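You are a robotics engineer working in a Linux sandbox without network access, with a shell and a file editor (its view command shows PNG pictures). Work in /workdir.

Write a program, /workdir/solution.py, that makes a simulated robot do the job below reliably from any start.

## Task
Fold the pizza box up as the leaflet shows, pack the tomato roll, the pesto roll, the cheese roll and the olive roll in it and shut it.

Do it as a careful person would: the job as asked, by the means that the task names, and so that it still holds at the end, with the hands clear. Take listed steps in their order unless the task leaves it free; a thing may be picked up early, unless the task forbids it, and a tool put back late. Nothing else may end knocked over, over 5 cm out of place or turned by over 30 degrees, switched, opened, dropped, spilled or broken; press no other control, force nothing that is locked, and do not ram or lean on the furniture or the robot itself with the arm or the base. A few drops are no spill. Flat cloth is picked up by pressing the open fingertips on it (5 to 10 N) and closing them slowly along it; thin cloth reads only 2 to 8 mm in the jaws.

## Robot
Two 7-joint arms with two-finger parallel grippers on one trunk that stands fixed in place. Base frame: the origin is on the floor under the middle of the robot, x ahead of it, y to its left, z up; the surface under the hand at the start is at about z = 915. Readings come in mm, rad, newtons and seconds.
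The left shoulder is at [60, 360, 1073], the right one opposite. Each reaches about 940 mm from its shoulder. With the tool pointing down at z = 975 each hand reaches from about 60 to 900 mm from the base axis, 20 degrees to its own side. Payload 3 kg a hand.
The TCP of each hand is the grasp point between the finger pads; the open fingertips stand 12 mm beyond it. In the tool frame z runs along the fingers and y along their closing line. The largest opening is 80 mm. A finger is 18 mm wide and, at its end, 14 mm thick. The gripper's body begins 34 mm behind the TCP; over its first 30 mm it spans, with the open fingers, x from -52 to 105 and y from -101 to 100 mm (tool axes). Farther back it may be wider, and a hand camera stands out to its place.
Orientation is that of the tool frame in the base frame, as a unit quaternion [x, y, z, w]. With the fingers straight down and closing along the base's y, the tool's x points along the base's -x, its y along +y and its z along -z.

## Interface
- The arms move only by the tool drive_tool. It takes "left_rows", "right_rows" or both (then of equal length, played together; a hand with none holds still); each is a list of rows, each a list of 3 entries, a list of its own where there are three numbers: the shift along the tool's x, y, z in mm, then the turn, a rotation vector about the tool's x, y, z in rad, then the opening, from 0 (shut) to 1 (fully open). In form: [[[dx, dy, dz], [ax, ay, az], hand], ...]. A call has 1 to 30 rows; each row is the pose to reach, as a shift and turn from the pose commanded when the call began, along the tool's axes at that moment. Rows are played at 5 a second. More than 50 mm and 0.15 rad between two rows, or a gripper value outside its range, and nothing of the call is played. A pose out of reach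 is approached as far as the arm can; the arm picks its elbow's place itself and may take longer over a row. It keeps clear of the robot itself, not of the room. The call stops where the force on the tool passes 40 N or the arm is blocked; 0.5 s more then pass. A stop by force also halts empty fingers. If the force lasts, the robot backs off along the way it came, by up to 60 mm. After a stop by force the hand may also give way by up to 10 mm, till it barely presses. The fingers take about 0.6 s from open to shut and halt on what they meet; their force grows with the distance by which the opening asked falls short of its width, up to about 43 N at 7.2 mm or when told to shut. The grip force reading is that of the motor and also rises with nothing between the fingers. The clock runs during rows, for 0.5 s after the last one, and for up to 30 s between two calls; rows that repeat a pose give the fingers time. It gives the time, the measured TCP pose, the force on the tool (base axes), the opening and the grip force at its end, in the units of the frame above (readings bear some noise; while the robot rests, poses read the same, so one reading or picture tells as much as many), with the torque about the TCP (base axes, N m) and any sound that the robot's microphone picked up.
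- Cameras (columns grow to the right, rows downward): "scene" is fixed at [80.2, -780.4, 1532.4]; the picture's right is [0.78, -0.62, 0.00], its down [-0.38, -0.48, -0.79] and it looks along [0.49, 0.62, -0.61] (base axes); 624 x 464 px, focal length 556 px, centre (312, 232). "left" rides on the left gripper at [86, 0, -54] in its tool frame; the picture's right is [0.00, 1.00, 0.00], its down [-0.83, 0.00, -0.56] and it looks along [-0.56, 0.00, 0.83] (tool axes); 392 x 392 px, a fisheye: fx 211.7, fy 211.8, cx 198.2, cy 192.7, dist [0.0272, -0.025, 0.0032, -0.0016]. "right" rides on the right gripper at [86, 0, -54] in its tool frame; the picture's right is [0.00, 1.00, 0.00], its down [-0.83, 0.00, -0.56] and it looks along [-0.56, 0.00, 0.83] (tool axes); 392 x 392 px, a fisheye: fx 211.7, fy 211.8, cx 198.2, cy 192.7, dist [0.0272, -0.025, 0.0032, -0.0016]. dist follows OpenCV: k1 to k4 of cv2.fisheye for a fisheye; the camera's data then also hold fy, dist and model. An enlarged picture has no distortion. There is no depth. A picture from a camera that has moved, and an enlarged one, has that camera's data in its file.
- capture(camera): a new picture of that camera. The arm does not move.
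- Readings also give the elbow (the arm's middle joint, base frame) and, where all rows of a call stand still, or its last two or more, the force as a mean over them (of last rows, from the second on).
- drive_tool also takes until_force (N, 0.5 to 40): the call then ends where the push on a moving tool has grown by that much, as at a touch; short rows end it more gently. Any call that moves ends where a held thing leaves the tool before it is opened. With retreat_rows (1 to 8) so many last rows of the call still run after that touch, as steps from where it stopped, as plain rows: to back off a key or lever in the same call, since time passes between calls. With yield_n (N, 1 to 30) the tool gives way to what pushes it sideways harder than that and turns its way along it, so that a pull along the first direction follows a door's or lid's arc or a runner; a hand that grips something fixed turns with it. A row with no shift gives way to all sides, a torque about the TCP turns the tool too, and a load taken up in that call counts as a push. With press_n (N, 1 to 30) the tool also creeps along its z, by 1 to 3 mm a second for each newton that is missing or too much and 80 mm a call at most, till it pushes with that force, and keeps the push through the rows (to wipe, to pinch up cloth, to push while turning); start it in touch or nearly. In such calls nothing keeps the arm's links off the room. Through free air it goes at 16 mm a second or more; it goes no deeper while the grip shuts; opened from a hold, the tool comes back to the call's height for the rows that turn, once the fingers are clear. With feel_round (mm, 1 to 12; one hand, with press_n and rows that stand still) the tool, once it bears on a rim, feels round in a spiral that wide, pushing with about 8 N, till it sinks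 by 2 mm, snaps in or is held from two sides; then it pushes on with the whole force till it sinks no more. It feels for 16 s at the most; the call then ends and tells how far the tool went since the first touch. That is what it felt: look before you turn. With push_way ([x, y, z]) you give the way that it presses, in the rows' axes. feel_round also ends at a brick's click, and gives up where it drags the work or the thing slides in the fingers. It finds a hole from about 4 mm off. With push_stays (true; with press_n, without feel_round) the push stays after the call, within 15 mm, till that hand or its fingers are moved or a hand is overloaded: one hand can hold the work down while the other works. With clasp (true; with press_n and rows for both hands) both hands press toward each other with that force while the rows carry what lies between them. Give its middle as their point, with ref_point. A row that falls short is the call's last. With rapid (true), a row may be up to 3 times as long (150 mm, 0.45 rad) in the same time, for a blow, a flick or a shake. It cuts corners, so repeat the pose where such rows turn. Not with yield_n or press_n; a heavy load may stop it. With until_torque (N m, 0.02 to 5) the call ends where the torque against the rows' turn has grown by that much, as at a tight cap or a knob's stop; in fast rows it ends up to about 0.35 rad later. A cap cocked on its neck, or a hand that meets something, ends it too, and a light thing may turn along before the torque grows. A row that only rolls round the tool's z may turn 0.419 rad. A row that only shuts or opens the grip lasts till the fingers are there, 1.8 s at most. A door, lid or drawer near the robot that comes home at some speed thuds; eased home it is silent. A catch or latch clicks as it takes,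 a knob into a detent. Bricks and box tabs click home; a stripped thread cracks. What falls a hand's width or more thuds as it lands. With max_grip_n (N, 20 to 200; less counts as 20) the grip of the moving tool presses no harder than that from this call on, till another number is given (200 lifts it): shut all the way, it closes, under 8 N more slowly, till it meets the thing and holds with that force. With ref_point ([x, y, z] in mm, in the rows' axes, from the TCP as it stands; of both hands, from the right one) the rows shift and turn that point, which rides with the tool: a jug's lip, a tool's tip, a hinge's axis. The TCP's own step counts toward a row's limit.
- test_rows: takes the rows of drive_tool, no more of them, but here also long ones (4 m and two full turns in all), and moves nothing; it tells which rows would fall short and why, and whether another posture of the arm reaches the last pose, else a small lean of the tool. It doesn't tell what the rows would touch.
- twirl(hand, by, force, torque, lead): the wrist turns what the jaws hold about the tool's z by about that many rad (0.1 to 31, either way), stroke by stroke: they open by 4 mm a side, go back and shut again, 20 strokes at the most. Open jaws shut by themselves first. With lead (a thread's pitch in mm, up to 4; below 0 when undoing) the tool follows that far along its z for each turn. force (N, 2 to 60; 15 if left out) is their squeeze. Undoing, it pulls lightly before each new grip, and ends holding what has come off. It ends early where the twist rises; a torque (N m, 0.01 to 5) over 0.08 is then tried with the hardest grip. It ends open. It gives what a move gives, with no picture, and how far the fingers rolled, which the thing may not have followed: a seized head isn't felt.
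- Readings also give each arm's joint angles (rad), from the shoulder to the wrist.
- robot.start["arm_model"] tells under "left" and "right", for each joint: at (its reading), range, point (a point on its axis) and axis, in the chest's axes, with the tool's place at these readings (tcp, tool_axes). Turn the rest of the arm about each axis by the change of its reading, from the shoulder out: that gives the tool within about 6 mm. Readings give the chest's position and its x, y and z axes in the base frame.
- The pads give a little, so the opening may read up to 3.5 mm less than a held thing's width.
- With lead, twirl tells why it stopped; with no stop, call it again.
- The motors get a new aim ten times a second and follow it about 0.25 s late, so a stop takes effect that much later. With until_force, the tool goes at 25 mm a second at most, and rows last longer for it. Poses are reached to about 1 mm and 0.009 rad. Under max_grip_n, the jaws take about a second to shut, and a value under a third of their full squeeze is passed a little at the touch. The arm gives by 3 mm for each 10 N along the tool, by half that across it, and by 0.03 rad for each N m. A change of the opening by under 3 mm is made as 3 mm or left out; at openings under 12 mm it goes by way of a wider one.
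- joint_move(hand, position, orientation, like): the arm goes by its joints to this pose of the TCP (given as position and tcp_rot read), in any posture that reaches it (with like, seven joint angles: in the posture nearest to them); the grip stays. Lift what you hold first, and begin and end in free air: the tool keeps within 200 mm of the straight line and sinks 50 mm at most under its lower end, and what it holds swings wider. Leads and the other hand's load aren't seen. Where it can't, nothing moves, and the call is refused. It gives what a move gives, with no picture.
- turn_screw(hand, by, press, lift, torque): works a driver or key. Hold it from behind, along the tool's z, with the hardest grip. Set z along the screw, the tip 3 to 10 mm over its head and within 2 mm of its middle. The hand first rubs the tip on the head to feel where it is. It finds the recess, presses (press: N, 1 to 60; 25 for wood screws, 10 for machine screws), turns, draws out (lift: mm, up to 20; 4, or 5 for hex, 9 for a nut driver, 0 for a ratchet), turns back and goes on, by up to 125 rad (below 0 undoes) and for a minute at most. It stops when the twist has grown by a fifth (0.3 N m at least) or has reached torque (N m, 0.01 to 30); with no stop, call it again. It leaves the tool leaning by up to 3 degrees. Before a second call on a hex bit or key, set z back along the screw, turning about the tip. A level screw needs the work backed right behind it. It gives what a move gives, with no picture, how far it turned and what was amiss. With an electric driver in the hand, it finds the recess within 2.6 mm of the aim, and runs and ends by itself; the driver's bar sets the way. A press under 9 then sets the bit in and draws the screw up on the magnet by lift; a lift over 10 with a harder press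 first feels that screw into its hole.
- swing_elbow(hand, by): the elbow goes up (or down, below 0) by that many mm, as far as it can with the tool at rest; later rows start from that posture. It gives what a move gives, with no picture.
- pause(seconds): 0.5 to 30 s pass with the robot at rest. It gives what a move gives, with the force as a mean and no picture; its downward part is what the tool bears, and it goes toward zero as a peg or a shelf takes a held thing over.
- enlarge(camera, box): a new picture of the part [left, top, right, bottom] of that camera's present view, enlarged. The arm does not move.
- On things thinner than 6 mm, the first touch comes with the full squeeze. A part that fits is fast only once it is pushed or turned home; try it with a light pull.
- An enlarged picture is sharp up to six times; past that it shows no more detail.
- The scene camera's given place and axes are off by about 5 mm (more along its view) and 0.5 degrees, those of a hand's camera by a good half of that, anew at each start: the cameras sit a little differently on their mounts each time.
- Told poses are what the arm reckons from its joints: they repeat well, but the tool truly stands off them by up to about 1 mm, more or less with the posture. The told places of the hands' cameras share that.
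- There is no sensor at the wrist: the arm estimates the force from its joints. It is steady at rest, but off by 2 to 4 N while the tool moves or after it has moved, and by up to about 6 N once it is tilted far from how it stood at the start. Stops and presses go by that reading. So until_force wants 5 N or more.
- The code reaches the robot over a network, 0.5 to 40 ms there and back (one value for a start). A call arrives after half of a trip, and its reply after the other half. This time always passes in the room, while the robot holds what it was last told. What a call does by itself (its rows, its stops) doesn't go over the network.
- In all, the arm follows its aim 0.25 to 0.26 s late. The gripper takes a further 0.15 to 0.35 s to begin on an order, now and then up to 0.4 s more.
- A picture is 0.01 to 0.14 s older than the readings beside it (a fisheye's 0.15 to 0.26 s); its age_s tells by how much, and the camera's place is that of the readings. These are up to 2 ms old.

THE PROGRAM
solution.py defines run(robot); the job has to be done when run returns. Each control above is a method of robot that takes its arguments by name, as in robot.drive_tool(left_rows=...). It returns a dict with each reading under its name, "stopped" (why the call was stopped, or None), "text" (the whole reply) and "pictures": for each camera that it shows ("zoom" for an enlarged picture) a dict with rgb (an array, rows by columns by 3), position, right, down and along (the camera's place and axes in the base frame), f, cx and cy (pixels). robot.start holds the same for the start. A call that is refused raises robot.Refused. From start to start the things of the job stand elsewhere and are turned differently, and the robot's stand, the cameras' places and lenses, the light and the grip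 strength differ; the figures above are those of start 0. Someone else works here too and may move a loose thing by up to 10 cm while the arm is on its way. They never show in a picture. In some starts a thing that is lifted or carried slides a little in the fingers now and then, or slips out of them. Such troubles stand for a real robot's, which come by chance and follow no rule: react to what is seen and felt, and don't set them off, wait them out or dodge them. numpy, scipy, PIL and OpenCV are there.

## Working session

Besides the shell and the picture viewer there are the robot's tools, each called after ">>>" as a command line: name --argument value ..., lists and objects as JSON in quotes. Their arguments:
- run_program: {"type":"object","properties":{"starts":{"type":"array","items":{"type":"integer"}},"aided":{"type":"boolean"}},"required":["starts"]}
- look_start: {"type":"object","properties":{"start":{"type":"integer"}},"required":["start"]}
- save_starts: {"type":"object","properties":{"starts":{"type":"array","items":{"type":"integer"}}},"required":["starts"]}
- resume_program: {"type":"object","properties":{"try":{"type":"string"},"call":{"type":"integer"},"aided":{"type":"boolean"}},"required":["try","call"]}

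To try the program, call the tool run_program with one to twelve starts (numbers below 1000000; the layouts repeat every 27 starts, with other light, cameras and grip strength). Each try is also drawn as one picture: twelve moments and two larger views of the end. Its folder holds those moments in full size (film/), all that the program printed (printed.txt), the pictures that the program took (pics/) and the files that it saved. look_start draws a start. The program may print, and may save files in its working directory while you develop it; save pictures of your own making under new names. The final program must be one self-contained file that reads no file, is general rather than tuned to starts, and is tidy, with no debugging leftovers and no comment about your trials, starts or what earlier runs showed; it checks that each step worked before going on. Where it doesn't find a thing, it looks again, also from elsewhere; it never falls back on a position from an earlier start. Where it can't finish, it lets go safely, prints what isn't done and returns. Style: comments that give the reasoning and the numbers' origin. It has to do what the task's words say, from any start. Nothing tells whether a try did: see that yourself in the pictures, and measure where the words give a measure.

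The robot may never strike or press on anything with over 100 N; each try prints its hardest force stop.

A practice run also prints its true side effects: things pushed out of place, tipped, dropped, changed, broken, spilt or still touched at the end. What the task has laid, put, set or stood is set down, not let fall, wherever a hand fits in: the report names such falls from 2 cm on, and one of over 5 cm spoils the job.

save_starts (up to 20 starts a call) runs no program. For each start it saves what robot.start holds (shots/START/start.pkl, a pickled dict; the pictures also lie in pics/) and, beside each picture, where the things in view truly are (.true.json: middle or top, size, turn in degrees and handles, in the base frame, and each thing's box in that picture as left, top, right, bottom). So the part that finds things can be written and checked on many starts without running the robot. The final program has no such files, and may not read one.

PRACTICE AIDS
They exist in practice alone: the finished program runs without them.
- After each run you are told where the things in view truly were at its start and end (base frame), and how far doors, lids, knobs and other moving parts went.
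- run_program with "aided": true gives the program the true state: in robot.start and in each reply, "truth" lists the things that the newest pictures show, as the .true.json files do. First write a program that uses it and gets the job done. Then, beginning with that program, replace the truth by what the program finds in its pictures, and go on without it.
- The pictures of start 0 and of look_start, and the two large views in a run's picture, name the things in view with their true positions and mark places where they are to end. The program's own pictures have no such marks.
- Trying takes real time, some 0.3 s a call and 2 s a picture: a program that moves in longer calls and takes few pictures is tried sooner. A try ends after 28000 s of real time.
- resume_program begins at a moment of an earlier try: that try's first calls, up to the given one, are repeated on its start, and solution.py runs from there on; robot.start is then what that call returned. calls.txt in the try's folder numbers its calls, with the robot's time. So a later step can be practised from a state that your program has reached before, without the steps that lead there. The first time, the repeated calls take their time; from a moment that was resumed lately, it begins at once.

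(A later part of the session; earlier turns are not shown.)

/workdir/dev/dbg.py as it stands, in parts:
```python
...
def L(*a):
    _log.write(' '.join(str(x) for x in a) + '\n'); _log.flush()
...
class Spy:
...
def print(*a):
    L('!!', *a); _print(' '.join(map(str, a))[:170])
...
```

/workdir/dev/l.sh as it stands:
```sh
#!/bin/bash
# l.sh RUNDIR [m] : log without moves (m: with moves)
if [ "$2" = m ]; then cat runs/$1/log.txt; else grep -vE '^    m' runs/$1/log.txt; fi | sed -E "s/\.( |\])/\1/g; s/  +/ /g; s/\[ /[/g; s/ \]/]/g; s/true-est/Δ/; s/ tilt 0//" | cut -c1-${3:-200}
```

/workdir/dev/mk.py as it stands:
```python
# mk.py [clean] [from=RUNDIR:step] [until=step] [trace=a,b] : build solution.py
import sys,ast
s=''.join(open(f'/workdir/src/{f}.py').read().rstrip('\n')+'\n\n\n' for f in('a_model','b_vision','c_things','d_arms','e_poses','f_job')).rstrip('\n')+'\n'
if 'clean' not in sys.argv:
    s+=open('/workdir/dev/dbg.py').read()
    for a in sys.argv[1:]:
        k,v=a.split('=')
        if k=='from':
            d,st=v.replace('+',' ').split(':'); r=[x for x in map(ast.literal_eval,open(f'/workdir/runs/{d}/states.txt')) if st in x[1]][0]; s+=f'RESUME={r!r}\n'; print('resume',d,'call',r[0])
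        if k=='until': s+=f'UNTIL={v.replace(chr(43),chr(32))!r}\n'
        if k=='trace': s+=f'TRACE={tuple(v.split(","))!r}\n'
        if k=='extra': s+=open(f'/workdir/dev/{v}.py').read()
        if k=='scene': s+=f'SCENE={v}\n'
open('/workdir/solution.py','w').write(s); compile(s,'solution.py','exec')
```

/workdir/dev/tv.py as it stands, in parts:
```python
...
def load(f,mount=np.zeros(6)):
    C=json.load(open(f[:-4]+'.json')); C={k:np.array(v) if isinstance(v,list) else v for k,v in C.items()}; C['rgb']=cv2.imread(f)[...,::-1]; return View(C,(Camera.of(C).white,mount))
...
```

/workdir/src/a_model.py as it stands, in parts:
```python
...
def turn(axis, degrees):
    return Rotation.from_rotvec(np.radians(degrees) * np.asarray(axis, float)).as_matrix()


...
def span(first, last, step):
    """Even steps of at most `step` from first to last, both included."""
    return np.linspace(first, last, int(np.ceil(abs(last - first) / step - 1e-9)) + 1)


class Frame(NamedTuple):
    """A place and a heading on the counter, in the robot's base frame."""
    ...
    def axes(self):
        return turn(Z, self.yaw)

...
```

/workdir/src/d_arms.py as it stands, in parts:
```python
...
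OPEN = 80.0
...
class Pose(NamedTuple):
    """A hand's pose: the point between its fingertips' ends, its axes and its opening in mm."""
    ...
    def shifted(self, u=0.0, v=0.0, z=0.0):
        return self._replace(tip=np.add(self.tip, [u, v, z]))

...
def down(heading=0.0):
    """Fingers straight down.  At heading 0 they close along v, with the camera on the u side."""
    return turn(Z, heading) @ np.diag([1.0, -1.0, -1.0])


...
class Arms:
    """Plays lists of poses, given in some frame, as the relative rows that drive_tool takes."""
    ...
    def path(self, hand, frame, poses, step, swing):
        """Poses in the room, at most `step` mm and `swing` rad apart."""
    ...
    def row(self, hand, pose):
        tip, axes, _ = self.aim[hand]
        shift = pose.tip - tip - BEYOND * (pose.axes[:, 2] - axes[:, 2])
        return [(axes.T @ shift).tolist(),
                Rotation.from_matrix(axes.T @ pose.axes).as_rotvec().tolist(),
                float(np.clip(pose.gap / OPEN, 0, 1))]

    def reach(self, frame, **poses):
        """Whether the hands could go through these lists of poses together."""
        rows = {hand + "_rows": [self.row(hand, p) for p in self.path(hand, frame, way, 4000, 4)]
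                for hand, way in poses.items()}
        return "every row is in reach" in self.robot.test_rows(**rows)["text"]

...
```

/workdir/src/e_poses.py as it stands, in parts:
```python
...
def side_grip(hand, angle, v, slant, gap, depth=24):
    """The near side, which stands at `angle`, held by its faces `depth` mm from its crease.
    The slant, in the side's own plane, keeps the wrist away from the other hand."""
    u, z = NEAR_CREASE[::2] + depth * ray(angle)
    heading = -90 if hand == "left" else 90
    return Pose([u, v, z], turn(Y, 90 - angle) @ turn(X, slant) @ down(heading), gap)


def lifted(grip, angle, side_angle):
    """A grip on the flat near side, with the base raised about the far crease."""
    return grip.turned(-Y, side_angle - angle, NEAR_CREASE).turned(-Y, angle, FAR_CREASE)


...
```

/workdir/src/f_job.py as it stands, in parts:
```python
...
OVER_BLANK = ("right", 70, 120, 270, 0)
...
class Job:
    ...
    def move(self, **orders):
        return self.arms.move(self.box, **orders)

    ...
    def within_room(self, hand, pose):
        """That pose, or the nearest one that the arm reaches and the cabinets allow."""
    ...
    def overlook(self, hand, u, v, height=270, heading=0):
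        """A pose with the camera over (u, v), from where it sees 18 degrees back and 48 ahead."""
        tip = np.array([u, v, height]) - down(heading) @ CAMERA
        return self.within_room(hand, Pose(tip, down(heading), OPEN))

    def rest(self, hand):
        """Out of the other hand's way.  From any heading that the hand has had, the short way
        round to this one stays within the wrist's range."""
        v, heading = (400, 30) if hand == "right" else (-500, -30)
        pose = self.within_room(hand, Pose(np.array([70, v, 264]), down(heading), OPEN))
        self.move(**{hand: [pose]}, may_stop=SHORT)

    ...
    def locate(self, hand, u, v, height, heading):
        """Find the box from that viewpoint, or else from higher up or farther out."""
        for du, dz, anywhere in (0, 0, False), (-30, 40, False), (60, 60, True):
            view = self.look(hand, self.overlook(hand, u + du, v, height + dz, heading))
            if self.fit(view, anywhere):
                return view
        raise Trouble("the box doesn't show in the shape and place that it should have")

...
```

View /workdir/runs/064_start4/film.png

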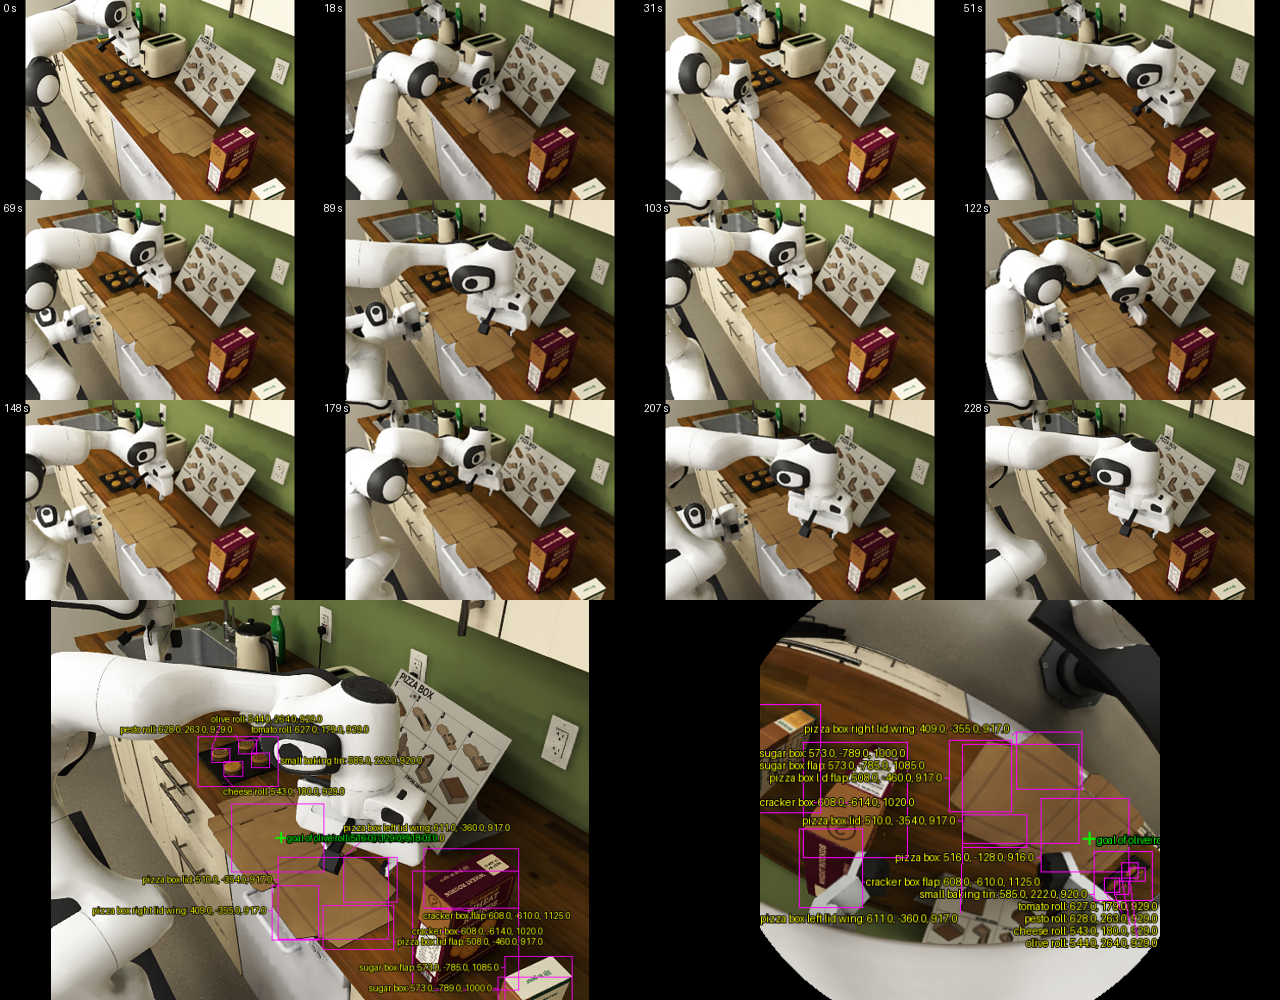

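```bash
cd /workdir && cat dev/fake.py; cat dev/dry2.py
```

```text
# kinematic stand-in for the robot: reach, joint limits and clearances, no physics
import numpy as np,pickle,sys
from scipy.spatial.transform import Rotation as Rot
DH=[(0,.333,0),(0,0,-90),(0,.316,90),(.0825,0,90),(-.0825,.384,-90),(0,0,90),(.088,0,90)]
LO=np.array([-2.862,-1.728,-2.862,-3.037,-2.862,.017,-2.862]); HI=np.array([2.862,1.728,2.862,-.105,2.862,3.717,2.862])
SP={1:[(0,-.08,0,.055),(0,-.03,0,.06),(0,0,-.12,.06),(0,0,-.17,.06),(0,0,-.25,.07)],2:[(0,0,.03,.055),(0,0,.08,.055),(0,-.12,0,.055),(0,-.17,0,.055)],
3:[(0,0,-.06,.05),(0,0,-.1,.06),(.08,.06,0,.052),(.08,.02,0,.052)],4:[(0,0,.02,.052),(0,0,.06,.052),(-.08,.095,0,.055),(-.08,.06,0,.052)],
5:[(0,.03,0,.05),(0,.082,0,.05),(0,0,-.22,.055),(0,.03,-.17,.055),(0,.05,-.12,.048),(0,.06,-.06,.048)],
6:[(0,0,0,.05),(.04,.015,0,.05),(.085,.035,0,.05),(.085,-.02,0,.05)],7:[(0,0,.07,.046),(.02,.04,.08,.025),(.04,.02,.08,.025),(.04,.06,.085,.02),(.06,.04,.085,.02)]}
HS=[(0,y,z,r) for y in(-78,-45,-15,15,45,78) for z,r in((-57,24),(-80,26))]+[(86,0,-60,20),(60,0,-70,16),(0,0,0,14),(0,0,-20,20)]
def Tm(a,d,al,q):
    ca,sa=np.cos(np.radians(al)),np.sin(np.radians(al)); c,s=np.cos(q),np.sin(q)
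    return np.array([[c,-s,0,a*1000],[s*ca,c*ca,-sa,-sa*d*1000],[s*sa,c*sa,ca,ca*d*1000],[0,0,0,1]])
class Arm:
    def __init__(s,h,j):
        s.h=h; s.g=1 if h=='right' else -1; s.B=np.eye(4); s.B[:3,3]=[60,-360*s.g,740]
        s.q=np.array([s.g*j[0],j[1],s.g*j[2],-j[3],s.g*j[4],np.pi-j[5],s.g*(j[6]+np.pi/4)])
        s.E=np.eye(4); s.E[2,3]=207; s.E[:3,:3]=Rot.from_rotvec([0,0,np.pi-s.g*np.pi/4]).as_matrix()
    def fk(s,q):
        T=s.B; L=[]
        for (a,d,al),x in zip(DH,q): T=T@Tm(a,d,al,x); L.append(T)
        return L,T@s.E
    def ik(s,p,R):
        q=s.q.copy()
        for i in range(60):
            L,T=s.fk(q); e=np.r_[(p-T[:3,3])/300,Rot.from_matrix(R@T[:3,:3].T).as_rotvec()]
            if i>4 and np.linalg.norm(e)<3e-4: break
            O=np.array([l[:3,3] for l in L]); Z=np.array([l[:3,2] for l in L])
            J=np.r_[np.cross(Z,T[:3,3]-O).T/300,Z.T]
            x=(2*q-LO-HI)/(HI-LO)
            if q[3]>-.48 and (np.linalg.pinv(J)@e)[3]>0: J[:,3]=0
            W=np.diag(np.where(abs(x)>.985,.02,1)); Ji=W@J.T@np.linalg.inv(J@W@J.T+(2e-4+.05*(e@e)*(i>8))*np.eye(6))
            dq=Ji@e
            if i<5:
                y=np.cross([0,0,1.],O[4]-O[1]); y/=np.linalg.norm(y); g=np.r_[np.cross(Z[:3],O[3]-O[:3])@y/300,0,0,0,0]
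                n=-.25*x**15-.6*g*((O[3]-O[1])@y/300); n[2]-=.1*q[2]
                dq=dq+(np.eye(7)-Ji@J)@n
            dq*=min(1,.2/max(1e-9,abs(dq).max())); q=np.clip(q+dq,LO,HI); q[3]=min(q[3],-.47)
        L,T=s.fk(q); e=np.linalg.norm(p-T[:3,3])+300*np.linalg.norm(Rot.from_matrix(R@T[:3,:3].T).as_rotvec())
        if e<25: s.q=q
        return e
    def spheres(s):
        L,T=s.fk(s.q); o=[]
        for k,v in SP.items():
            v=np.array(v)*1000; o.append(np.c_[v[:,:3]@L[k-1][:3,:3].T+L[k-1][:3,3],v[:,3],np.full(len(v),k)])
        v=np.array(HS,float); o.append(np.c_[v[:,:3]@T[:3,:3].T+T[:3,3],v[:,3],np.full(len(v),8)])
        return np.vstack(o)
class Refused(Exception): pass
class Fake:
    fake=True; Refused=Refused
    def __init__(s,start=0,box=None,xe=435,say=True):
        st=pickle.load(open(f'/workdir/shots/{start}/start.pkl','rb')); s.A={h:Arm(h,st[h+'_joint angles']) for h in('left','right')}
        s.w={'left':80,'right':80}; s.t=0; s.box=box; s.xe=xe; s.cmd={h:a.fk(a.q)[1] for h,a in s.A.items()}; s.pics=st['pictures']; s.start=s.reply(); s.rep=''
    def reply(s):
        r={'stopped':None,'text':'','t':round(s.t,1),'pictures':s.pics,'truth':[{'name':'pizza box','centre':[s.box[0],s.box[1],916],'yaw':s.box[2],'tilt':0}]}
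        for h,a in s.A.items():
            T=s.cmd[h]; r.update({h+'_position':T[:3,3].tolist(),h+'_tcp_rot':Rot.from_matrix(T[:3,:3]).as_quat().tolist(),h+'_ft_force':[0,0,0],h+'_torque':[0,0,0],h+'_gripper_width':s.w[h],h+'_grip_force':0,h+'_joint angles':a.q.tolist(),h+'_elbow':a.fk(a.q)[0][3][:3,3].tolist()})
        return r
    def capture(s,**k): return s.reply()
    enlarge=pause=capture
    def gap(s):
        a,b=s.A['left'].spheres(),s.A['right'].spheres(); D=np.linalg.norm(a[:,None,:3]-b[None,:,:3],axis=2)-a[:,None,3]-b[None,:,3]
        i,j=np.unravel_index(D.argmin(),D.shape); return D[i,j],int(a[i,4]),int(b[j,4])
    def drive_tool(s,left_rows=None,right_rows=None,**k):
        rows={h:r for h,r in(('left',left_rows),('right',right_rows)) if r}; c0=dict(s.cmd); g=(999,0,0); err={h:0 for h in rows}; lim={h:(9,0) for h in rows}; low={h:999 for h in rows}
        for i in range(len(next(iter(rows.values())))):
            for h,r in rows.items():
                D=np.eye(4); D[:3,3]=r[i][0]; D[:3,:3]=Rot.from_rotvec(r[i][1]).as_matrix(); T=c0[h]@D
                assert np.linalg.norm(T[:3,3]-s.cmd[h][:3,3])<50.01, 'row too long'
                s.cmd[h]=T; s.w[h]=max(2.6,80*r[i][2]); a=s.A[h]
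                err[h]=max(err[h],a.ik(T[:3,3],T[:3,:3])); m=np.minimum(a.q-LO,HI-a.q); m[3]=min(m[3],-.47-a.q[3]); lim[h]=min(lim[h],(m.min(),m.argmin()+1))
                P=a.spheres(); P=P[(P[:,4]>2)&((P[:,4]<8)|(P[:,3]>20))]; dx=np.maximum(0,s.xe-P[:,0]); low[h]=min(low[h],(np.hypot(dx,np.maximum(0,P[:,2]-915))-P[:,3]).min())
            g=min(g,s.gap()); s.t+=.2
        s.t+=.5; s.res=(g,err,lim,low)
        s.rep=f'gap {g[0]:.0f} L{g[1]}R{g[2]} '+' '.join(f"{h[0]}: "+(f'ERR {err[h]:.0f} ' if err[h]>1 else '')+f'lim {lim[h][0]:.2f} j{lim[h][1]} low {low[h]:.0f}' for h in rows)
        return s.reply()
def where(f,fr):
    a,b=f.A['left'].spheres(),f.A['right'].spheres(); D=np.linalg.norm(a[:,None,:3]-b[None,:,:3],axis=2)-a[:,None,3]-b[None,:,3]
    i,j=np.unravel_index(D.argmin(),D.shape); return f"L{fr.from_room(a[i,:3]).round()} R{fr.from_room(b[j,:3]).round()} qL {f.A['left'].q.round(1)} qR {f.A['right'].q.round(1)}"
# dry2.py [all] START[,dy] ... : kinematic dry run of the real program (vision stubbed)
import sys,os,json,traceback; sys.path.insert(0,'/workdir/dev'); from fake import *
XE={0:435,1:585,2:585,3:385,4:435,5:535,6:285,7:535,8:585,9:535,10:485,11:385,12:535,13:585}
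src=''.join(open(f'/workdir/src/{f}.py').read().rstrip('\n')+'\n\n\n' for f in('a_model','b_vision','c_things','d_arms','e_poses','f_job'))
every='all' in sys.argv; LIM=float(os.environ.get('G',20))
for a in [a for a in sys.argv[1:] if a!='all']:
    n=int(a.split(',')[0]); dy=int(a.split(',')[1]) if ',' in a else 0; T={}
    for c in('scene','left','right'):
        for t in json.load(open(f'/workdir/shots/{n}/pics/000_{c}.true.json'))['things']: T[t['name']]=t
    b=T['pizza box']; B=(b['centre'][0],b['centre'][1]+dy,b['yaw']); rolls=np.array([T[k+' roll']['centre'][:2] for k in('tomato','pesto','cheese','olive')])+[0,dy]; xe=XE[n]
    G={}; exec(src,G); f=Fake(n,B,xe); J=G['Job']; Fr=G['Frame']; tinedge=rolls[:,1].min()-60; print('start',a,B,xe)
    def survey(s): s.box=Fr(*B); s.counter=Fr(xe,B[1],180); [s.locate('right',*v) for v in[(70,30,280,-10),(0,170,280,80),(90,130,280,0)]]
    J.survey=survey
    def fit(s,*a,**k): s.unsure={}; return True
    J.fit=fit; G['View']=lambda *a: None
    J.calibrate=lambda s,h,vs: [s.locate(h,*v) for v in vs]
    G['free_run']=lambda v,c,st,w: c.from_room([xe,tinedge if w<0 else tinedge-640,915])[1]
    def bte(s):
        s.locate(*G['OVER_BLANK'])
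        if abs(s.overhang()-10)>1: s.drag_blank(30,0); s.box=Fr(xe+76.5,B[1],180); s.locate(*G['OVER_BLANK'])
    J.bring_to_edge=bte
    def grasp(s,h,p,t): s.move(**{h:[p.opened(0)]},hold=3); s.arms.clicks+=2
    J.grasp=grasp; J.seat_tabs=lambda s: s.move(left=[G['front_grip'](0,4),G['front_grip'](32,80)]); G['Arms'].width=lambda s,h: min(80,s.aim[h].gap if hasattr(s,'aim') else 80); G['Arms'].holds=lambda s,h: True; G['Arms'].reach=lambda s,*a,**k: True
    R=[np.r_[p,915] for p in rolls]
    G['find_rolls']=lambda v,fr,ar,reach: [G['Roll'](fr.from_room(p)[:2],np.array(h)) for p,h in zip(R,G['FILLINGS'].values()) if np.abs(fr.from_room(p)[:2]-ar).max()<reach]
    cr=J.carry_roll
    def carry(s,h,src_,tg):
        cr(s,h,src_,tg); i=np.argmin([np.linalg.norm(s.box.from_room(p)[:2]-src_.tip[:2]) for p in R]); R[i]=s.box.to_room(tg.tip*[1,1,0])
        st=[round(G['stretch'](h,s.box,p)) for p in(src_,tg)]
        if h=='right' or max(st)>700: print('   roll',i,h,tg.tip[:2],st)
    J.carry_roll=carry
    dt=f.drive_tool
    def dt2(**k):
        r=dt(**k); g,err,lim,low=f.res; st=[x for x in traceback.extract_stack() if x.name not in('move','look','locate','dt2','rest','stands')][-1]
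        ss={h:G['stretch'](h,Fr(0,0,0),job.arms.pose(h,Fr(0,0,0))) for h in('left','right')}
        if every or g[0]<LIM or max(err.values())>1 or min(low.values())<5 or min(ss.values())<222: print('  ',cur[:22],st.name,f.rep,f'stretch {min(ss.values()):.0f}' if min(ss.values())<222 else '',where(f,job.box) if os.environ.get('W') else '')
        return r
    f.drive_tool=dt2; sl=J.slide; moves=[]
    def sl2(s,*a,**k):
        b=s.box; sl(s,*a,**k)
        if b is not s.box: moves.append(f'{cur.split()[-2][:4]}{cur.split()[-1][:4]}:{s.box.x-xe:.0f},{s.box.y:.0f}')
    J.slide=sl2; job=J(f)
    for cur,act,chk in job.steps():
        act(); job.level=None
        assert not chk or chk(),cur
    print('   t',round(f.t),*moves)
```

```bash
cd /workdir && grep "reach no" runs/064_start3/log.txt | head -7 | cut -c1-260; ls dev; ls dev/x3.py && cat dev/x3.py | head -30
```

```text
  reach no: left hand would fall short: row 6 (row 6: the arm would meet the other arm; short by 159.0 mm and 0.82 rad; another posture of the arm reaches the last pose) right hand would fall short: row 4, 5, 6 (
  reach no: left hand would fall short: row 6 (row 6: the arm would meet the other arm; short by 158.0 mm and 0.82 rad; another posture of the arm reaches the last pose) right hand would fall short: row 4, 5, 6 (
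  reach no: left hand would fall short: row 6 (row 6: the arm would meet the other arm; short by 169.0 mm and 0.873 rad; another posture of the arm reaches the last pose) right hand would fall short: row 4, 5, 6 
  reach no: left hand would fall short: row 6 (row 6: the arm would meet the other arm; short by 143.0 mm and 0.75 rad; another posture of the arm reaches the last pose) right hand would fall short: row 4, 5, 6 (
  reach no: left hand would fall short: row 6 (row 6: the arm would meet the other arm; short by 168.0 mm and 0.873 rad; another posture of the arm reaches the last pose) right hand would fall short: row 4, 5, 6 
  reach no: left hand would fall short: row 6 (row 6: the arm would meet the other arm; short by 168.0 mm and 0.89 rad; another posture of the arm reaches the last pose) right hand would fall short: row 4, 5, 6 (
cd.py
col.py
dbg.py
dry.py
dry2.py
e1.py
e10.py
e11.py
e12.py
e13.py
e14.py
e15.py
e16.py
e17.py
e18.py
e19.py
e2.py
e20.py
e21.py
e21d.py
e22.py
e23.py
e24.py
e3.py
e4.py
e5.py
e6.py
e7.py
e8.py
e9.py
ed.py
fake.py
grid.py
l.sh
lg.sh
lib0.py
mk.py
rect.py
refit.py
ro.sh
rolls.py
rolls2.py
s2.py
s3.py
sheet.py
show.py
steps.py
t1.py
t2.py
t3.py
tv.py
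x1.py
x2.py
x3.py
dev/x3.py
def _pack(s):
    R = s.robot; hand = 'left'; seen = []
    def rd(r):
        return f"{r[hand+'_gripper_width']}/{r[hand+'_grip_force']}" + ('!' if r.get('stopped') else '')
    row = lambda g, dz=0, dx=0: [[dx, 0, dz], [0, 0, 0], g / 80]
    D = lambda rows, **k: rd(R.drive_tool(**{hand + '_rows': rows}, **k)); P = lambda: rd(R.pause(seconds=.5))
    W = lambda: R.last[hand + '_gripper_width']; G = lambda: R.last[hand + '_grip_force']
    spots = s.loose_rolls(); s.rest('right'); cur = {}
    def goto(i, h, gap=66, z=0):
        view = s.look(hand, over_roll(spots[i], h, 0).shifted(z=90))
        sp = spots[i] = min((r.spot for r in find_rolls(view, s.box, spots[i], 90)), key=lambda f: np.linalg.norm(f - spots[i]))
        cur['n'] = [*FILLINGS][i] + ' roll'; grip = over_roll(sp, h, 0).opened(gap)
        s.move(**{hand: [grip.shifted(z=30)]}, hold=3); s.move(**{hand: [grip.shifted(z=z)]}, step=5); L('site', i, sp, h); return grip
    def Zr():
        R.capture(camera=hand); t = R.T.get(cur['n']); return t and (round(t['centre'][2] - 929, 1), t.get('tilt'))
    def hold_test(name, g, o):
        o.append('up ' + D([row(g, -15), row(g, -30)])); o.append(Zr())
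        o.append(D([row(g, 0, x) for x in (-30, -60, -60, -30, 0, 0) * 5])); o.append(Zr())
        o.append('F %.1f' % R.pause(seconds=.5)['left_ft_force'][2])
        D([row(g, z) for z in (10, 20, 25, 30)]); L(name, *o); D([row(60)])
    def leave(grip):
        s.arms.aim[hand] = s.arms.measured(hand, 66); s.move(left=[s.at(hand).shifted(z=90)])
    grip = goto(2, 0)
    for first, g in (53, 50), (52, 49), (52, 48), (58, 48), (58, 48), (58, 48), (58, 47), (58, 47), (58, 49):
        D([row(first)]); o = [D([row(g)]), P(), P(), P()]; hold_test((first, g), g, o)
    leave(grip)
    for i, h, gap in (3, 0, 47), (3, -80, 45):
        grip = goto(i, h, gap, 15); o = []
        for k in range(8):
            r = R.drive_tool(left_rows=[row(gap, 1), row(gap, 2)]); o.append(f"{r['left_position'][2] - 927:.0f}:{r['left_ft_force'][2]:.0f}:{r['left_grip_force']}")
```

```bash
cd /workdir && cat > dev/x4.py <<'EOF'
def _far(s):
    R = s.robot
    def info(tag):
        r = R.last; L(tag, 'elbow', r['left_elbow'], 'q', r['left_joint angles'], 'R elbow', r['right_elbow'], [l for l in r['text'].split('\n') if 'reach' in l])
    def mv(tag, **k):
        try: s.move(**k)
        except Trouble as t: tag += ' TROUBLE'
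        info(tag)
    press = Pose([-100, 95, 6], turn(X, -18) @ down(180), 0); passing = Pose([-40, 110, 150], down(90), 0)
    def way(slant):
        grip = side_grip("left", 0, -65, slant, 28)
        high = Pose([180, -200, 200], side_grip("left", 45, 0, slant, 0).axes, 28)
        return [high, grip.shifted(*-56 * grip.axes[:, 2]), grip]
    s.rest('left'); info('rest'); s.locate(*OVER_BLANK)
    w = way(6.5)
    mv('high', left=w[:1]); mv('back', left=w[1:2])
    L('test', s.arms.reach(s.box, left=[w[2]]), s.arms.reach(s.box, left=[w[1].shifted(-15 * i) for i in range(1, 5)]))
    mv('grip, right away', left=w[1:], step=15); mv('back', left=w[1:2], step=15)
    mv('right over', right=[passing, press.shifted(z=50), press.shifted(z=9)])
    L('test', s.arms.reach(s.box, left=[w[2]]))
    mv('grip, right over', left=w[1:], step=15); mv('back', left=w[1:2], step=15)
    s.move(right=[press], step=4); s.move(right=[press], hold=3, press_n=20, push_stays=True)
    L('test', s.arms.reach(s.box, left=[w[2]]))
    mv('grip, right press', left=w[1:], step=15); mv('again', left=w[2:], step=15); mv('back', left=w[1:2], step=15)
    for by in 40, -80, -40:
        R.swing_elbow(hand='left', by=by); info(f'swing {by}')
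        mv('grip, right press', left=w[1:], step=15); mv('back', left=w[1:2], step=15)
    raise _Until
Job.start_far_side = _far
EOF
python3 dev/mk.py from=064_start4:start+the+far extra=x4
```

```text
resume 064_start4 call 37
```

>>> resume_program --try "064_start4" --call 37 --aided true

```text
start 4: the program ran to its end; ended at 98 s after 30 calls; force stops 0; side effects: pizza box left back ear is still touched; picture: runs/065_start4/film.png
truly, at the start (base frame, mm): pizza box middle [625.0, -111.0, 916.0], turned -178.0 degrees; tomato roll middle [627.0, 179.0, 929.0], turned -91.0 degrees; pizza box inside top [625.0, -113.0, 918.0], turned -178.0 degrees; pesto roll middle [628.0, 263.0, 929.0], turned -21.0 degrees; cheese roll middle [543.0, 180.0, 929.0], turned 49.0 degrees; olive roll middle [544.0, 264.0, 929.0], turned 119.0 degrees; toaster lever middle [836.0, 190.0, 1041.0], slid to -0.0 (shut 0.0, open 76.0); kitchen scale tare button middle [726.0, 327.0, 934.0], slid to -0.0 (shut 0.0, open 2.0); pizza box right side middle [514.0, -114.0, 916.0], turned to 0.0 degrees (shut 90.0, open 0.0); small baking tin middle [585.0, 222.0, 920.0], turned -91.0 degrees; toaster browning dial middle [727.0, 160.0, 953.0], turned to 100.0 degrees (shut 0.0, open 250.0); pizza box right front ear middle [510.0, 3.0, 916.0], turned to -0.0 degrees (shut 90.0, open 0.0); pizza box right back ear middle [518.0, -230.0, 916.0], turned to 0.0 degrees (shut 90.0, open 0.0); toaster middle [867.0, 190.0, 1010.0], turned -90.0 degrees; pizza box front wall middle [621.0, 5.0, 916.0], turned to -0.0 degrees (shut 90.0, open 0.0); kitchen scale middle [810.0, 385.0, 924.0], turned -88.0 degrees
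truly, at the end (base frame, mm): pizza box middle [512.0, -108.0, 916.0], turned -180.0 degrees; tomato roll middle [627.0, 179.0, 929.0], turned -91.0 degrees; pizza box inside top [512.0, -110.0, 918.0], turned -180.0 degrees; pesto roll middle [628.0, 263.0, 929.0], turned -21.0 degrees; cheese roll middle [543.0, 180.0, 929.0], turned 49.0 degrees; olive roll middle [544.0, 264.0, 929.0], turned 119.0 degrees; pizza box left back ear middle [623.0, -223.0, 916.0], turned to -0.0 degrees (shut 90.0, open 0.0); pizza box right front ear middle [401.0, 9.0, 917.0], turned to 0.0 degrees (shut 90.0, open 0.0); pizza box right side middle [401.0, -109.0, 917.0], turned to 0.3 degrees (shut 90.0, open 0.0); pizza box left side middle [623.0, -107.0, 916.0], turned to 0.0 degrees (shut 90.0, open 0.0); pizza box back wall middle [513.0, -224.0, 916.0], turned to 0.1 degrees (shut 90.0, open 0.0); pizza box left lid wing middle [614.0, -337.0, 917.0], turned to 0.0 degrees (shut 90.0, open 0.0); pizza box lid middle [513.0, -334.0, 917.0], turned to -0.0 degrees (shut 90.0, open 0.0); pizza box front wall middle [511.0, 8.0, 917.0], turned to 0.1 degrees (shut 90.0, open 0.0); pizza box wall top middle [511.0, 35.0, 917.0], turned to -0.0 degrees (shut 90.0, open 0.0); pizza box right back ear middle [402.0, -224.0, 917.0], turned to 0.2 degrees (shut 90.0, open 0.0)
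truly, parts that move: toaster lever slides from 0 (shut) to 76 (open) mm: -0 at the start, -0 to -0 on the way, -0 at the end; kitchen scale tare button slides from 0 (shut) to 2 (open) mm: -0 at the start, -0 to -0 on the way, -0 at the end; pizza box right side turns from 90 (shut) to 0 (open) degrees: 0 at the start, 0 to 0.3 on the way, 0.3 at the end; toaster browning dial turns from 0 (shut) to 250 (open) degrees: 100 at the start, 100 to 100 on the way, 100 at the end; pizza box right front ear turns from 90 (shut) to 0 (open) degrees: -0 at the start, -0 to -0 on the way, 0 at the end; pizza box right back ear turns from 90 (shut) to 0 (open) degrees: 0 at the start, 0 to 0.2 on the way, 0.2 at the end; pizza box front wall turns from 90 (shut) to 0 (open) degrees: -0 at the start, -0 to 0.2 on the way, 0.1 at the end; pizza box wall top turns from 90 (shut) to 0 (open) degrees: -0 at the start, -0 to -0 on the way, -0 at the end
```

```bash
cd /workdir && bash dev/l.sh 065_start4 x 330 | grep -v "    M"
```

```text
== start the far side call 38 t 59
rest elbow [-43.0, 354.8, 1382.9] q [-0.058, -0.576, -0.016, 2.32, -0.007, 1.396, -0.583] R elbow [101.0, -376.0, 1396.9] []
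 #41 fit ok [513.1 -110.5 179.9] share 0.95 doubt 0.4 Δ u 2.1 v -1.5 yaw 0.1 | 
high elbow [-163.9, 410.1, 1305.0] q [0.41, -0.99, 0.55, 2.925, -0.091, 0.496, -0.67] R elbow [68.9, -352.0, 1399.1] []
back elbow [-222.0, 215.9, 994.9] q [-0.229, -1.721, 1.96, 2.677, 0.03, 0.094, 0.386] R elbow [68.9, -352.0, 1399.1] []
 reach no: left hand would fall short: row 1 (row 1: the arm would meet the robot's body; short by 12.0 mm and 0.0 rad; another posture of the arm reaches the last pose)
 reach no: left hand would fall short: row 4 (row 4: the arm would meet the robot's body; short by 15.0 mm and 0.0 rad; another posture of the arm reaches the last pose)
test False False
 M46 mv:1715 t70 L [123.1 -66.5 1.4] e [12.6 -1.5 -0.1] F [2.8 -0.4 -3.2] w 27.6 g 0.0 ["left hand out of reach, approached as far as the arm can: row 5 (row 5: the arm would meet the robot's body; short by 12.0 mm and 0.0 rad)"]
grip, right away TROUBLE elbow [-193.0, 164.9, 1004.1] q [-0.405, -1.721, 1.836, 2.602, -0.461, 0.002, 0.763] R elbow [68.9, -352.0, 1399.1] ["left hand out of reach, approached as far as the arm can: row 5 (row 5: the arm would meet the robot's body; short by 12.0 mm and 0.0 rad)"]
back elbow [-222.0, 201.9, 1026.0] q [-0.264, -1.642, 1.864, 2.662, -0.457, 0.108, 0.756] R elbow [69.1, -352.9, 1398.9] []
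right over elbow [-222.0, 201.0, 1025.8] q [-0.265, -1.644, 1.864, 2.66, -0.457, 0.108, 0.756] R elbow [207.0, -326.9, 1362.9] []
 reach no: left hand would fall short: row 1 (row 1: the arm would meet the robot's body; short by 13.0 mm and 0.0 rad; another posture of the arm reaches the last pose)
test False
 M50 mv:1715 t79 L [123.2 -66.6 1.4] e [12.7 -1.6 -0.1] F [1.2 -0.9 -3.5] w 27.6 g 0.1 ["left hand out of reach, approached as far as the arm can: row 5 (row 5: the arm would meet the robot's body; short by 13.0 mm and 0.0 rad)"]
grip, right over TROUBLE elbow [-193.2, 165.0, 1004.0] q [-0.405, -1.724, 1.827, 2.597, -0.529, 0.005, 0.827] R elbow [207.0, -326.9, 1362.9] ["left hand out of reach, approached as far as the arm can: row 5 (row 5: the arm would meet the robot's body; short by 13.0 mm and 0.0 rad)"]
back elbow [-221.0, 198.9, 1035.0] q [-0.272, -1.62, 1.848, 2.655, -0.532, 0.112, 0.801] R elbow [207.0, -326.9, 1362.9] []
 reach no: left hand would fall short: row 1 (row 1: the arm would meet the robot's body; short by 15.0 mm and 0.0 rad; another posture of the arm reaches the last pose)
test False
 M55 mv:1715 t84 L [123.8 -66 1.7] e [13.3 -1 0.2] F [1.1 0.8 -1.8] w 27.6 g 0.0 ["left hand out of reach, approached as far as the arm can: row 5 (row 5: the arm would meet the robot's body; short by 12.0 mm and 0.0 rad)"]
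grip, right press TROUBLE elbow [-192.2, 163.8, 1007.0] q [-0.408, -1.717, 1.824, 2.599, -0.527, -0.002, 0.815] R elbow [212.9, -325.1, 1359.1] ["left hand out of reach, approached as far as the arm can: row 5 (row 5: the arm would meet the robot's body; short by 12.0 mm and 0.0 rad)"]
 M56 mv:1715 t85 L [122.6 -66.1 1.7] e [12.1 -1.1 0.2] F [2.6 0.7 -2.9] w 27.6 g 0.2 ["left hand out of reach, approached as far as the arm can: row 1 (row 1: the arm would meet the robot's body; short by 13.0 mm and 0.0 rad)"]
again TROUBLE elbow [-191.8, 163.1, 1006.0] q [-0.41, -1.719, 1.822, 2.599, -0.527, -0.005, 0.815] R elbow [212.9, -325.1, 1359.1] ["left hand out of reach, approached as far as the arm can: row 1 (row 1: the arm would meet the robot's body; short by 13.0 mm and 0.0 rad)"]
back elbow [-222.0, 200.0, 1034.1] q [-0.271, -1.623, 1.855, 2.653, -0.524, 0.126, 0.803] R elbow [212.9, -325.1, 1359.1] []
swing 40 elbow [-216.9, 187.9, 1068.0] q [-0.307, -1.524, 1.813, 2.615, -0.846, 0.194, 1.04] R elbow [212.9, -325.1, 1359.1] []
 M59 mv:1715 t89 L [124.7 -67.1 1.6] e [14.2 -2.1 0.1] F [3.8 -1 -4.6] w 27.6 g 0.0 ["left hand out of reach, approached as far as the arm can: row 5 (row 5: the arm would meet the robot's body; short by 14.0 mm and 0.0 rad)"]
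grip, right press TROUBLE elbow [-194.1, 165.0, 1008.1] q [-0.403, -1.712, 1.826, 2.595, -0.543, 0.017, 0.834] R elbow [212.9, -325.1, 1359.1] ["left hand out of reach, approached as far as the arm can: row 5 (row 5: the arm would meet the robot's body; short by 14.0 mm and 0.0 rad)"]
back elbow [-221.1, 198.0, 1038.1] q [-0.276, -1.611, 1.843, 2.655, -0.545, 0.115, 0.813] R elbow [212.9, -325.1, 1359.1] []
swing -80 elbow [-222.0, 214.1, 996.9] q [-0.234, -1.714, 1.955, 2.681, 0.038, 0.082, 0.375] R elbow [212.9, -325.1, 1359.1] ['left hand out of reach, approached as far as the arm can: row 1']
 M62 mv:1715 t93 L [122.9 -66.5 1.2] e [12.4 -1.5 -0.3] F [3.2 -0.9 -3.3] w 27.6 g 0.1 ["left hand out of reach, approached as far as the arm can: row 5 (row 5: the arm would meet the robot's body; short by 12.0 mm and 0.0 rad)"]
grip, right press TROUBLE elbow [-191.8, 163.8, 1004.0] q [-0.408, -1.723, 1.836, 2.604, -0.457, -0.007, 0.766] R elbow [212.9, -325.1, 1359.1] ["left hand out of reach, approached as far as the arm can: row 5 (row 5: the arm would meet the robot's body; short by 12.0 mm and 0.0 rad)"]
back elbow [-220.9, 201.1, 1027.0] q [-0.267, -1.644, 1.861, 2.663, -0.461, 0.093, 0.75] R elbow [212.9, -325.1, 1359.1] []
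swing -40 elbow [-222.1, 213.9, 997.0] q [-0.236, -1.716, 1.95, 2.684, -0.009, 0.072, 0.41] R elbow [212.9, -325.1, 1359.1] []
 M65 mv:1715 t97 L [123.7 -65.8 1.5] e [13.2 -0.8 -0] F [3.4 0.2 -2.7] w 27.6 g 0.0 ["left hand out of reach, approached as far as the arm can: row 5 (row 5: the arm would meet the robot's body; short by 13.0 mm and 0.0 rad)"]
grip, right press TROUBLE elbow [-192.0, 165.1, 1003.9] q [-0.407, -1.723, 1.824, 2.599, -0.532, -0.003, 0.824] R elbow [212.9, -325.1, 1359.1] ["left hand out of reach, approached as far as the arm can: row 5 (row 5: the arm would meet the robot's body; short by 13.0 mm and 0.0 rad)"]
back elbow [-221.0, 199.0, 1034.0] q [-0.274, -1.623, 1.85, 2.656, -0.531, 0.112, 0.803] R elbow [212.9, -325.1, 1359.1] []
 end t 98.2 
```

```bash
cd /workdir && cat > dev/x5.py <<'EOF'
def run(robot):
    spy = Spy(robot); s = Job(spy); R = spy
    b = [t for t in robot.start['truth'] if t['name'] == 'pizza box'][0]['centre']
    part = int(np.argmin([abs(b[1] - y) + abs(b[0] - x) for x, y in PARTS]))
    Arms.move = _mv
    def info(h='left'):
        r = R.last; return f"{np.round(r[h + '_elbow']).astype(int).tolist()} q{np.round(r[h + '_joint angles'], 1).tolist()}".replace(' ', '')
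    def why():
        t = [l for l in R.last['text'].split('\n') if 'reach' in l or 'short' in l]
        return t and t[0].replace('out of reach, approached as far as the arm can', '').replace('the arm would meet', '')[:110] or ''
    def mv(**k):
        try: s.move(**k); return 'ok' + (' ~' + why() if why() else '')
        except Trouble as t: return 'FAIL ' + (why() or str(t)[:60])
    press = Pose([-100, 95, 21], turn(X, -18) @ down(180), 0); passing = Pose([-40, 110, 150], down(90), 0)
    def way(slant):
        grip = side_grip("left", 0, -65, slant, 28)
        high = Pose([180, -200, 200], side_grip("left", 45, 0, slant, 0).axes, 28)
        return [high, grip.shifted(*-56 * grip.axes[:, 2]), grip]
    for xe, y in GRID[part::len(PARTS)]:
        s.box = Frame(xe + 76.5, y, 180); s.counter = Frame(xe, y, 180)
        slant = np.clip((-20 - y) / 14, 6, 24); w = way(slant)
        mv(left=[s.within_room('left', Pose(np.array([70, -500, 264]), down(-30), OPEN))], right=[s.overlook(*OVER_BLANK)])
        rows = [s.arms.row('left', p) for p in s.arms.path('left', s.box, w[:2], 40, .13)]
        rows += [s.arms.row('left', p) for p in s.arms.path('left', s.box, [w[2], lifted(w[2], 25, 25), lifted(w[2], 50, 50)], 4000, 4)]
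        R.test_rows(left_rows=rows[:30]); t = why()
        L(f'== {xe} {y} slant {slant:.0f} rows {len(rows)} test:', t)
        L('  back', mv(left=w[:2]), info())
        o = mv(right=[passing, press.shifted(z=40), press])
        if o != 'ok': L('  right', o, info('right'))
        L('  grip', mv(left=w[1:], step=15), info())
        L('  lift', mv(left=[lifted(w[2], a, a) for a in span(5, 50, 5)], step=20), info())
        mv(left=[lifted(w[2], a, a) for a in span(40, 0, 10)] + [w[1], w[0]], right=[press.shifted(z=50), passing])
PARTS = [(725, -241), (728, -338)]
GRID = [(xe, y) for xe in (285, 385, 435, 485, 585) for y in (-90, -160, -230, -320)]
EOF
python3 - <<'EOF'
import json
for n in (1,2,8,13,0,3,4,5,6,7,9,10,11,12):
    T={}
    for c in('scene','left','right'):
        for t in json.load(open(f'/workdir/shots/{n}/pics/000_{c}.true.json'))['things']: T[t['name']]=t
    print(n,T['pizza box']['centre'],T['pizza box']['yaw'],T['small baking tin']['centre'])
EOF
```

```text
1 [725.0, -241.0, 916.0] -167.0 [728.0, 168.0, 920.0]
2 [720.0, -190.0, 916.0] 178.0 [726.0, 170.0, 920.0]
8 [728.0, -338.0, 916.0] -165.0 [706.0, 16.0, 920.0]
13 [720.0, -223.0, 916.0] 165.0 [706.0, 152.0, 920.0]Traceback (most recent call last):
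  File "<stdin>", line 6, in <module>
KeyError: 'small baking tin'
```

```bash
cd /workdir && sed -i 's/^PARTS = .*/PARTS = [(725, -241), (728, -338), (720, -190), (720, -223)]/' dev/x5.py && python3 dev/mk.py extra=x5 && python3 - <<'EOF'
import json
for n in range(14):
    T={}
    for c in('scene','left','right'):
        for t in json.load(open(f'/workdir/shots/{n}/pics/000_{c}.true.json'))['things']: T[t['name']]=t
    print(n,T['pizza box']['centre'],T['pizza box']['yaw'],T.get('small baking tin',{}).get('centre'))
EOF
```

```text
0 [628.0, -220.0, 916.0] 174.0 None
1 [725.0, -241.0, 916.0] -167.0 [728.0, 168.0, 920.0]
2 [720.0, -190.0, 916.0] 178.0 [726.0, 170.0, 920.0]
3 [621.0, -218.0, 916.0] -170.0 [509.0, 135.0, 920.0]
4 [625.0, -111.0, 916.0] -178.0 [585.0, 222.0, 920.0]
5 [701.0, -186.0, 916.0] 176.0 [681.0, 188.0, 920.0]
6 [534.0, -223.0, 916.0] 176.0 None
7 [715.0, -87.0, 916.0] 150.0 [710.0, 223.0, 920.0]
8 [728.0, -338.0, 916.0] -165.0 [706.0, 16.0, 920.0]
9 [701.0, -257.0, 916.0] 153.0 [668.0, 67.0, 920.0]
10 [630.0, -208.0, 916.0] 163.0 [652.0, 165.0, 920.0]
11 [604.0, -180.0, 916.0] -166.0 [559.0, 253.0, 920.0]
12 [674.0, -289.0, 916.0] 157.0 None
13 [720.0, -223.0, 916.0] 165.0 [706.0, 152.0, 920.0]
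```

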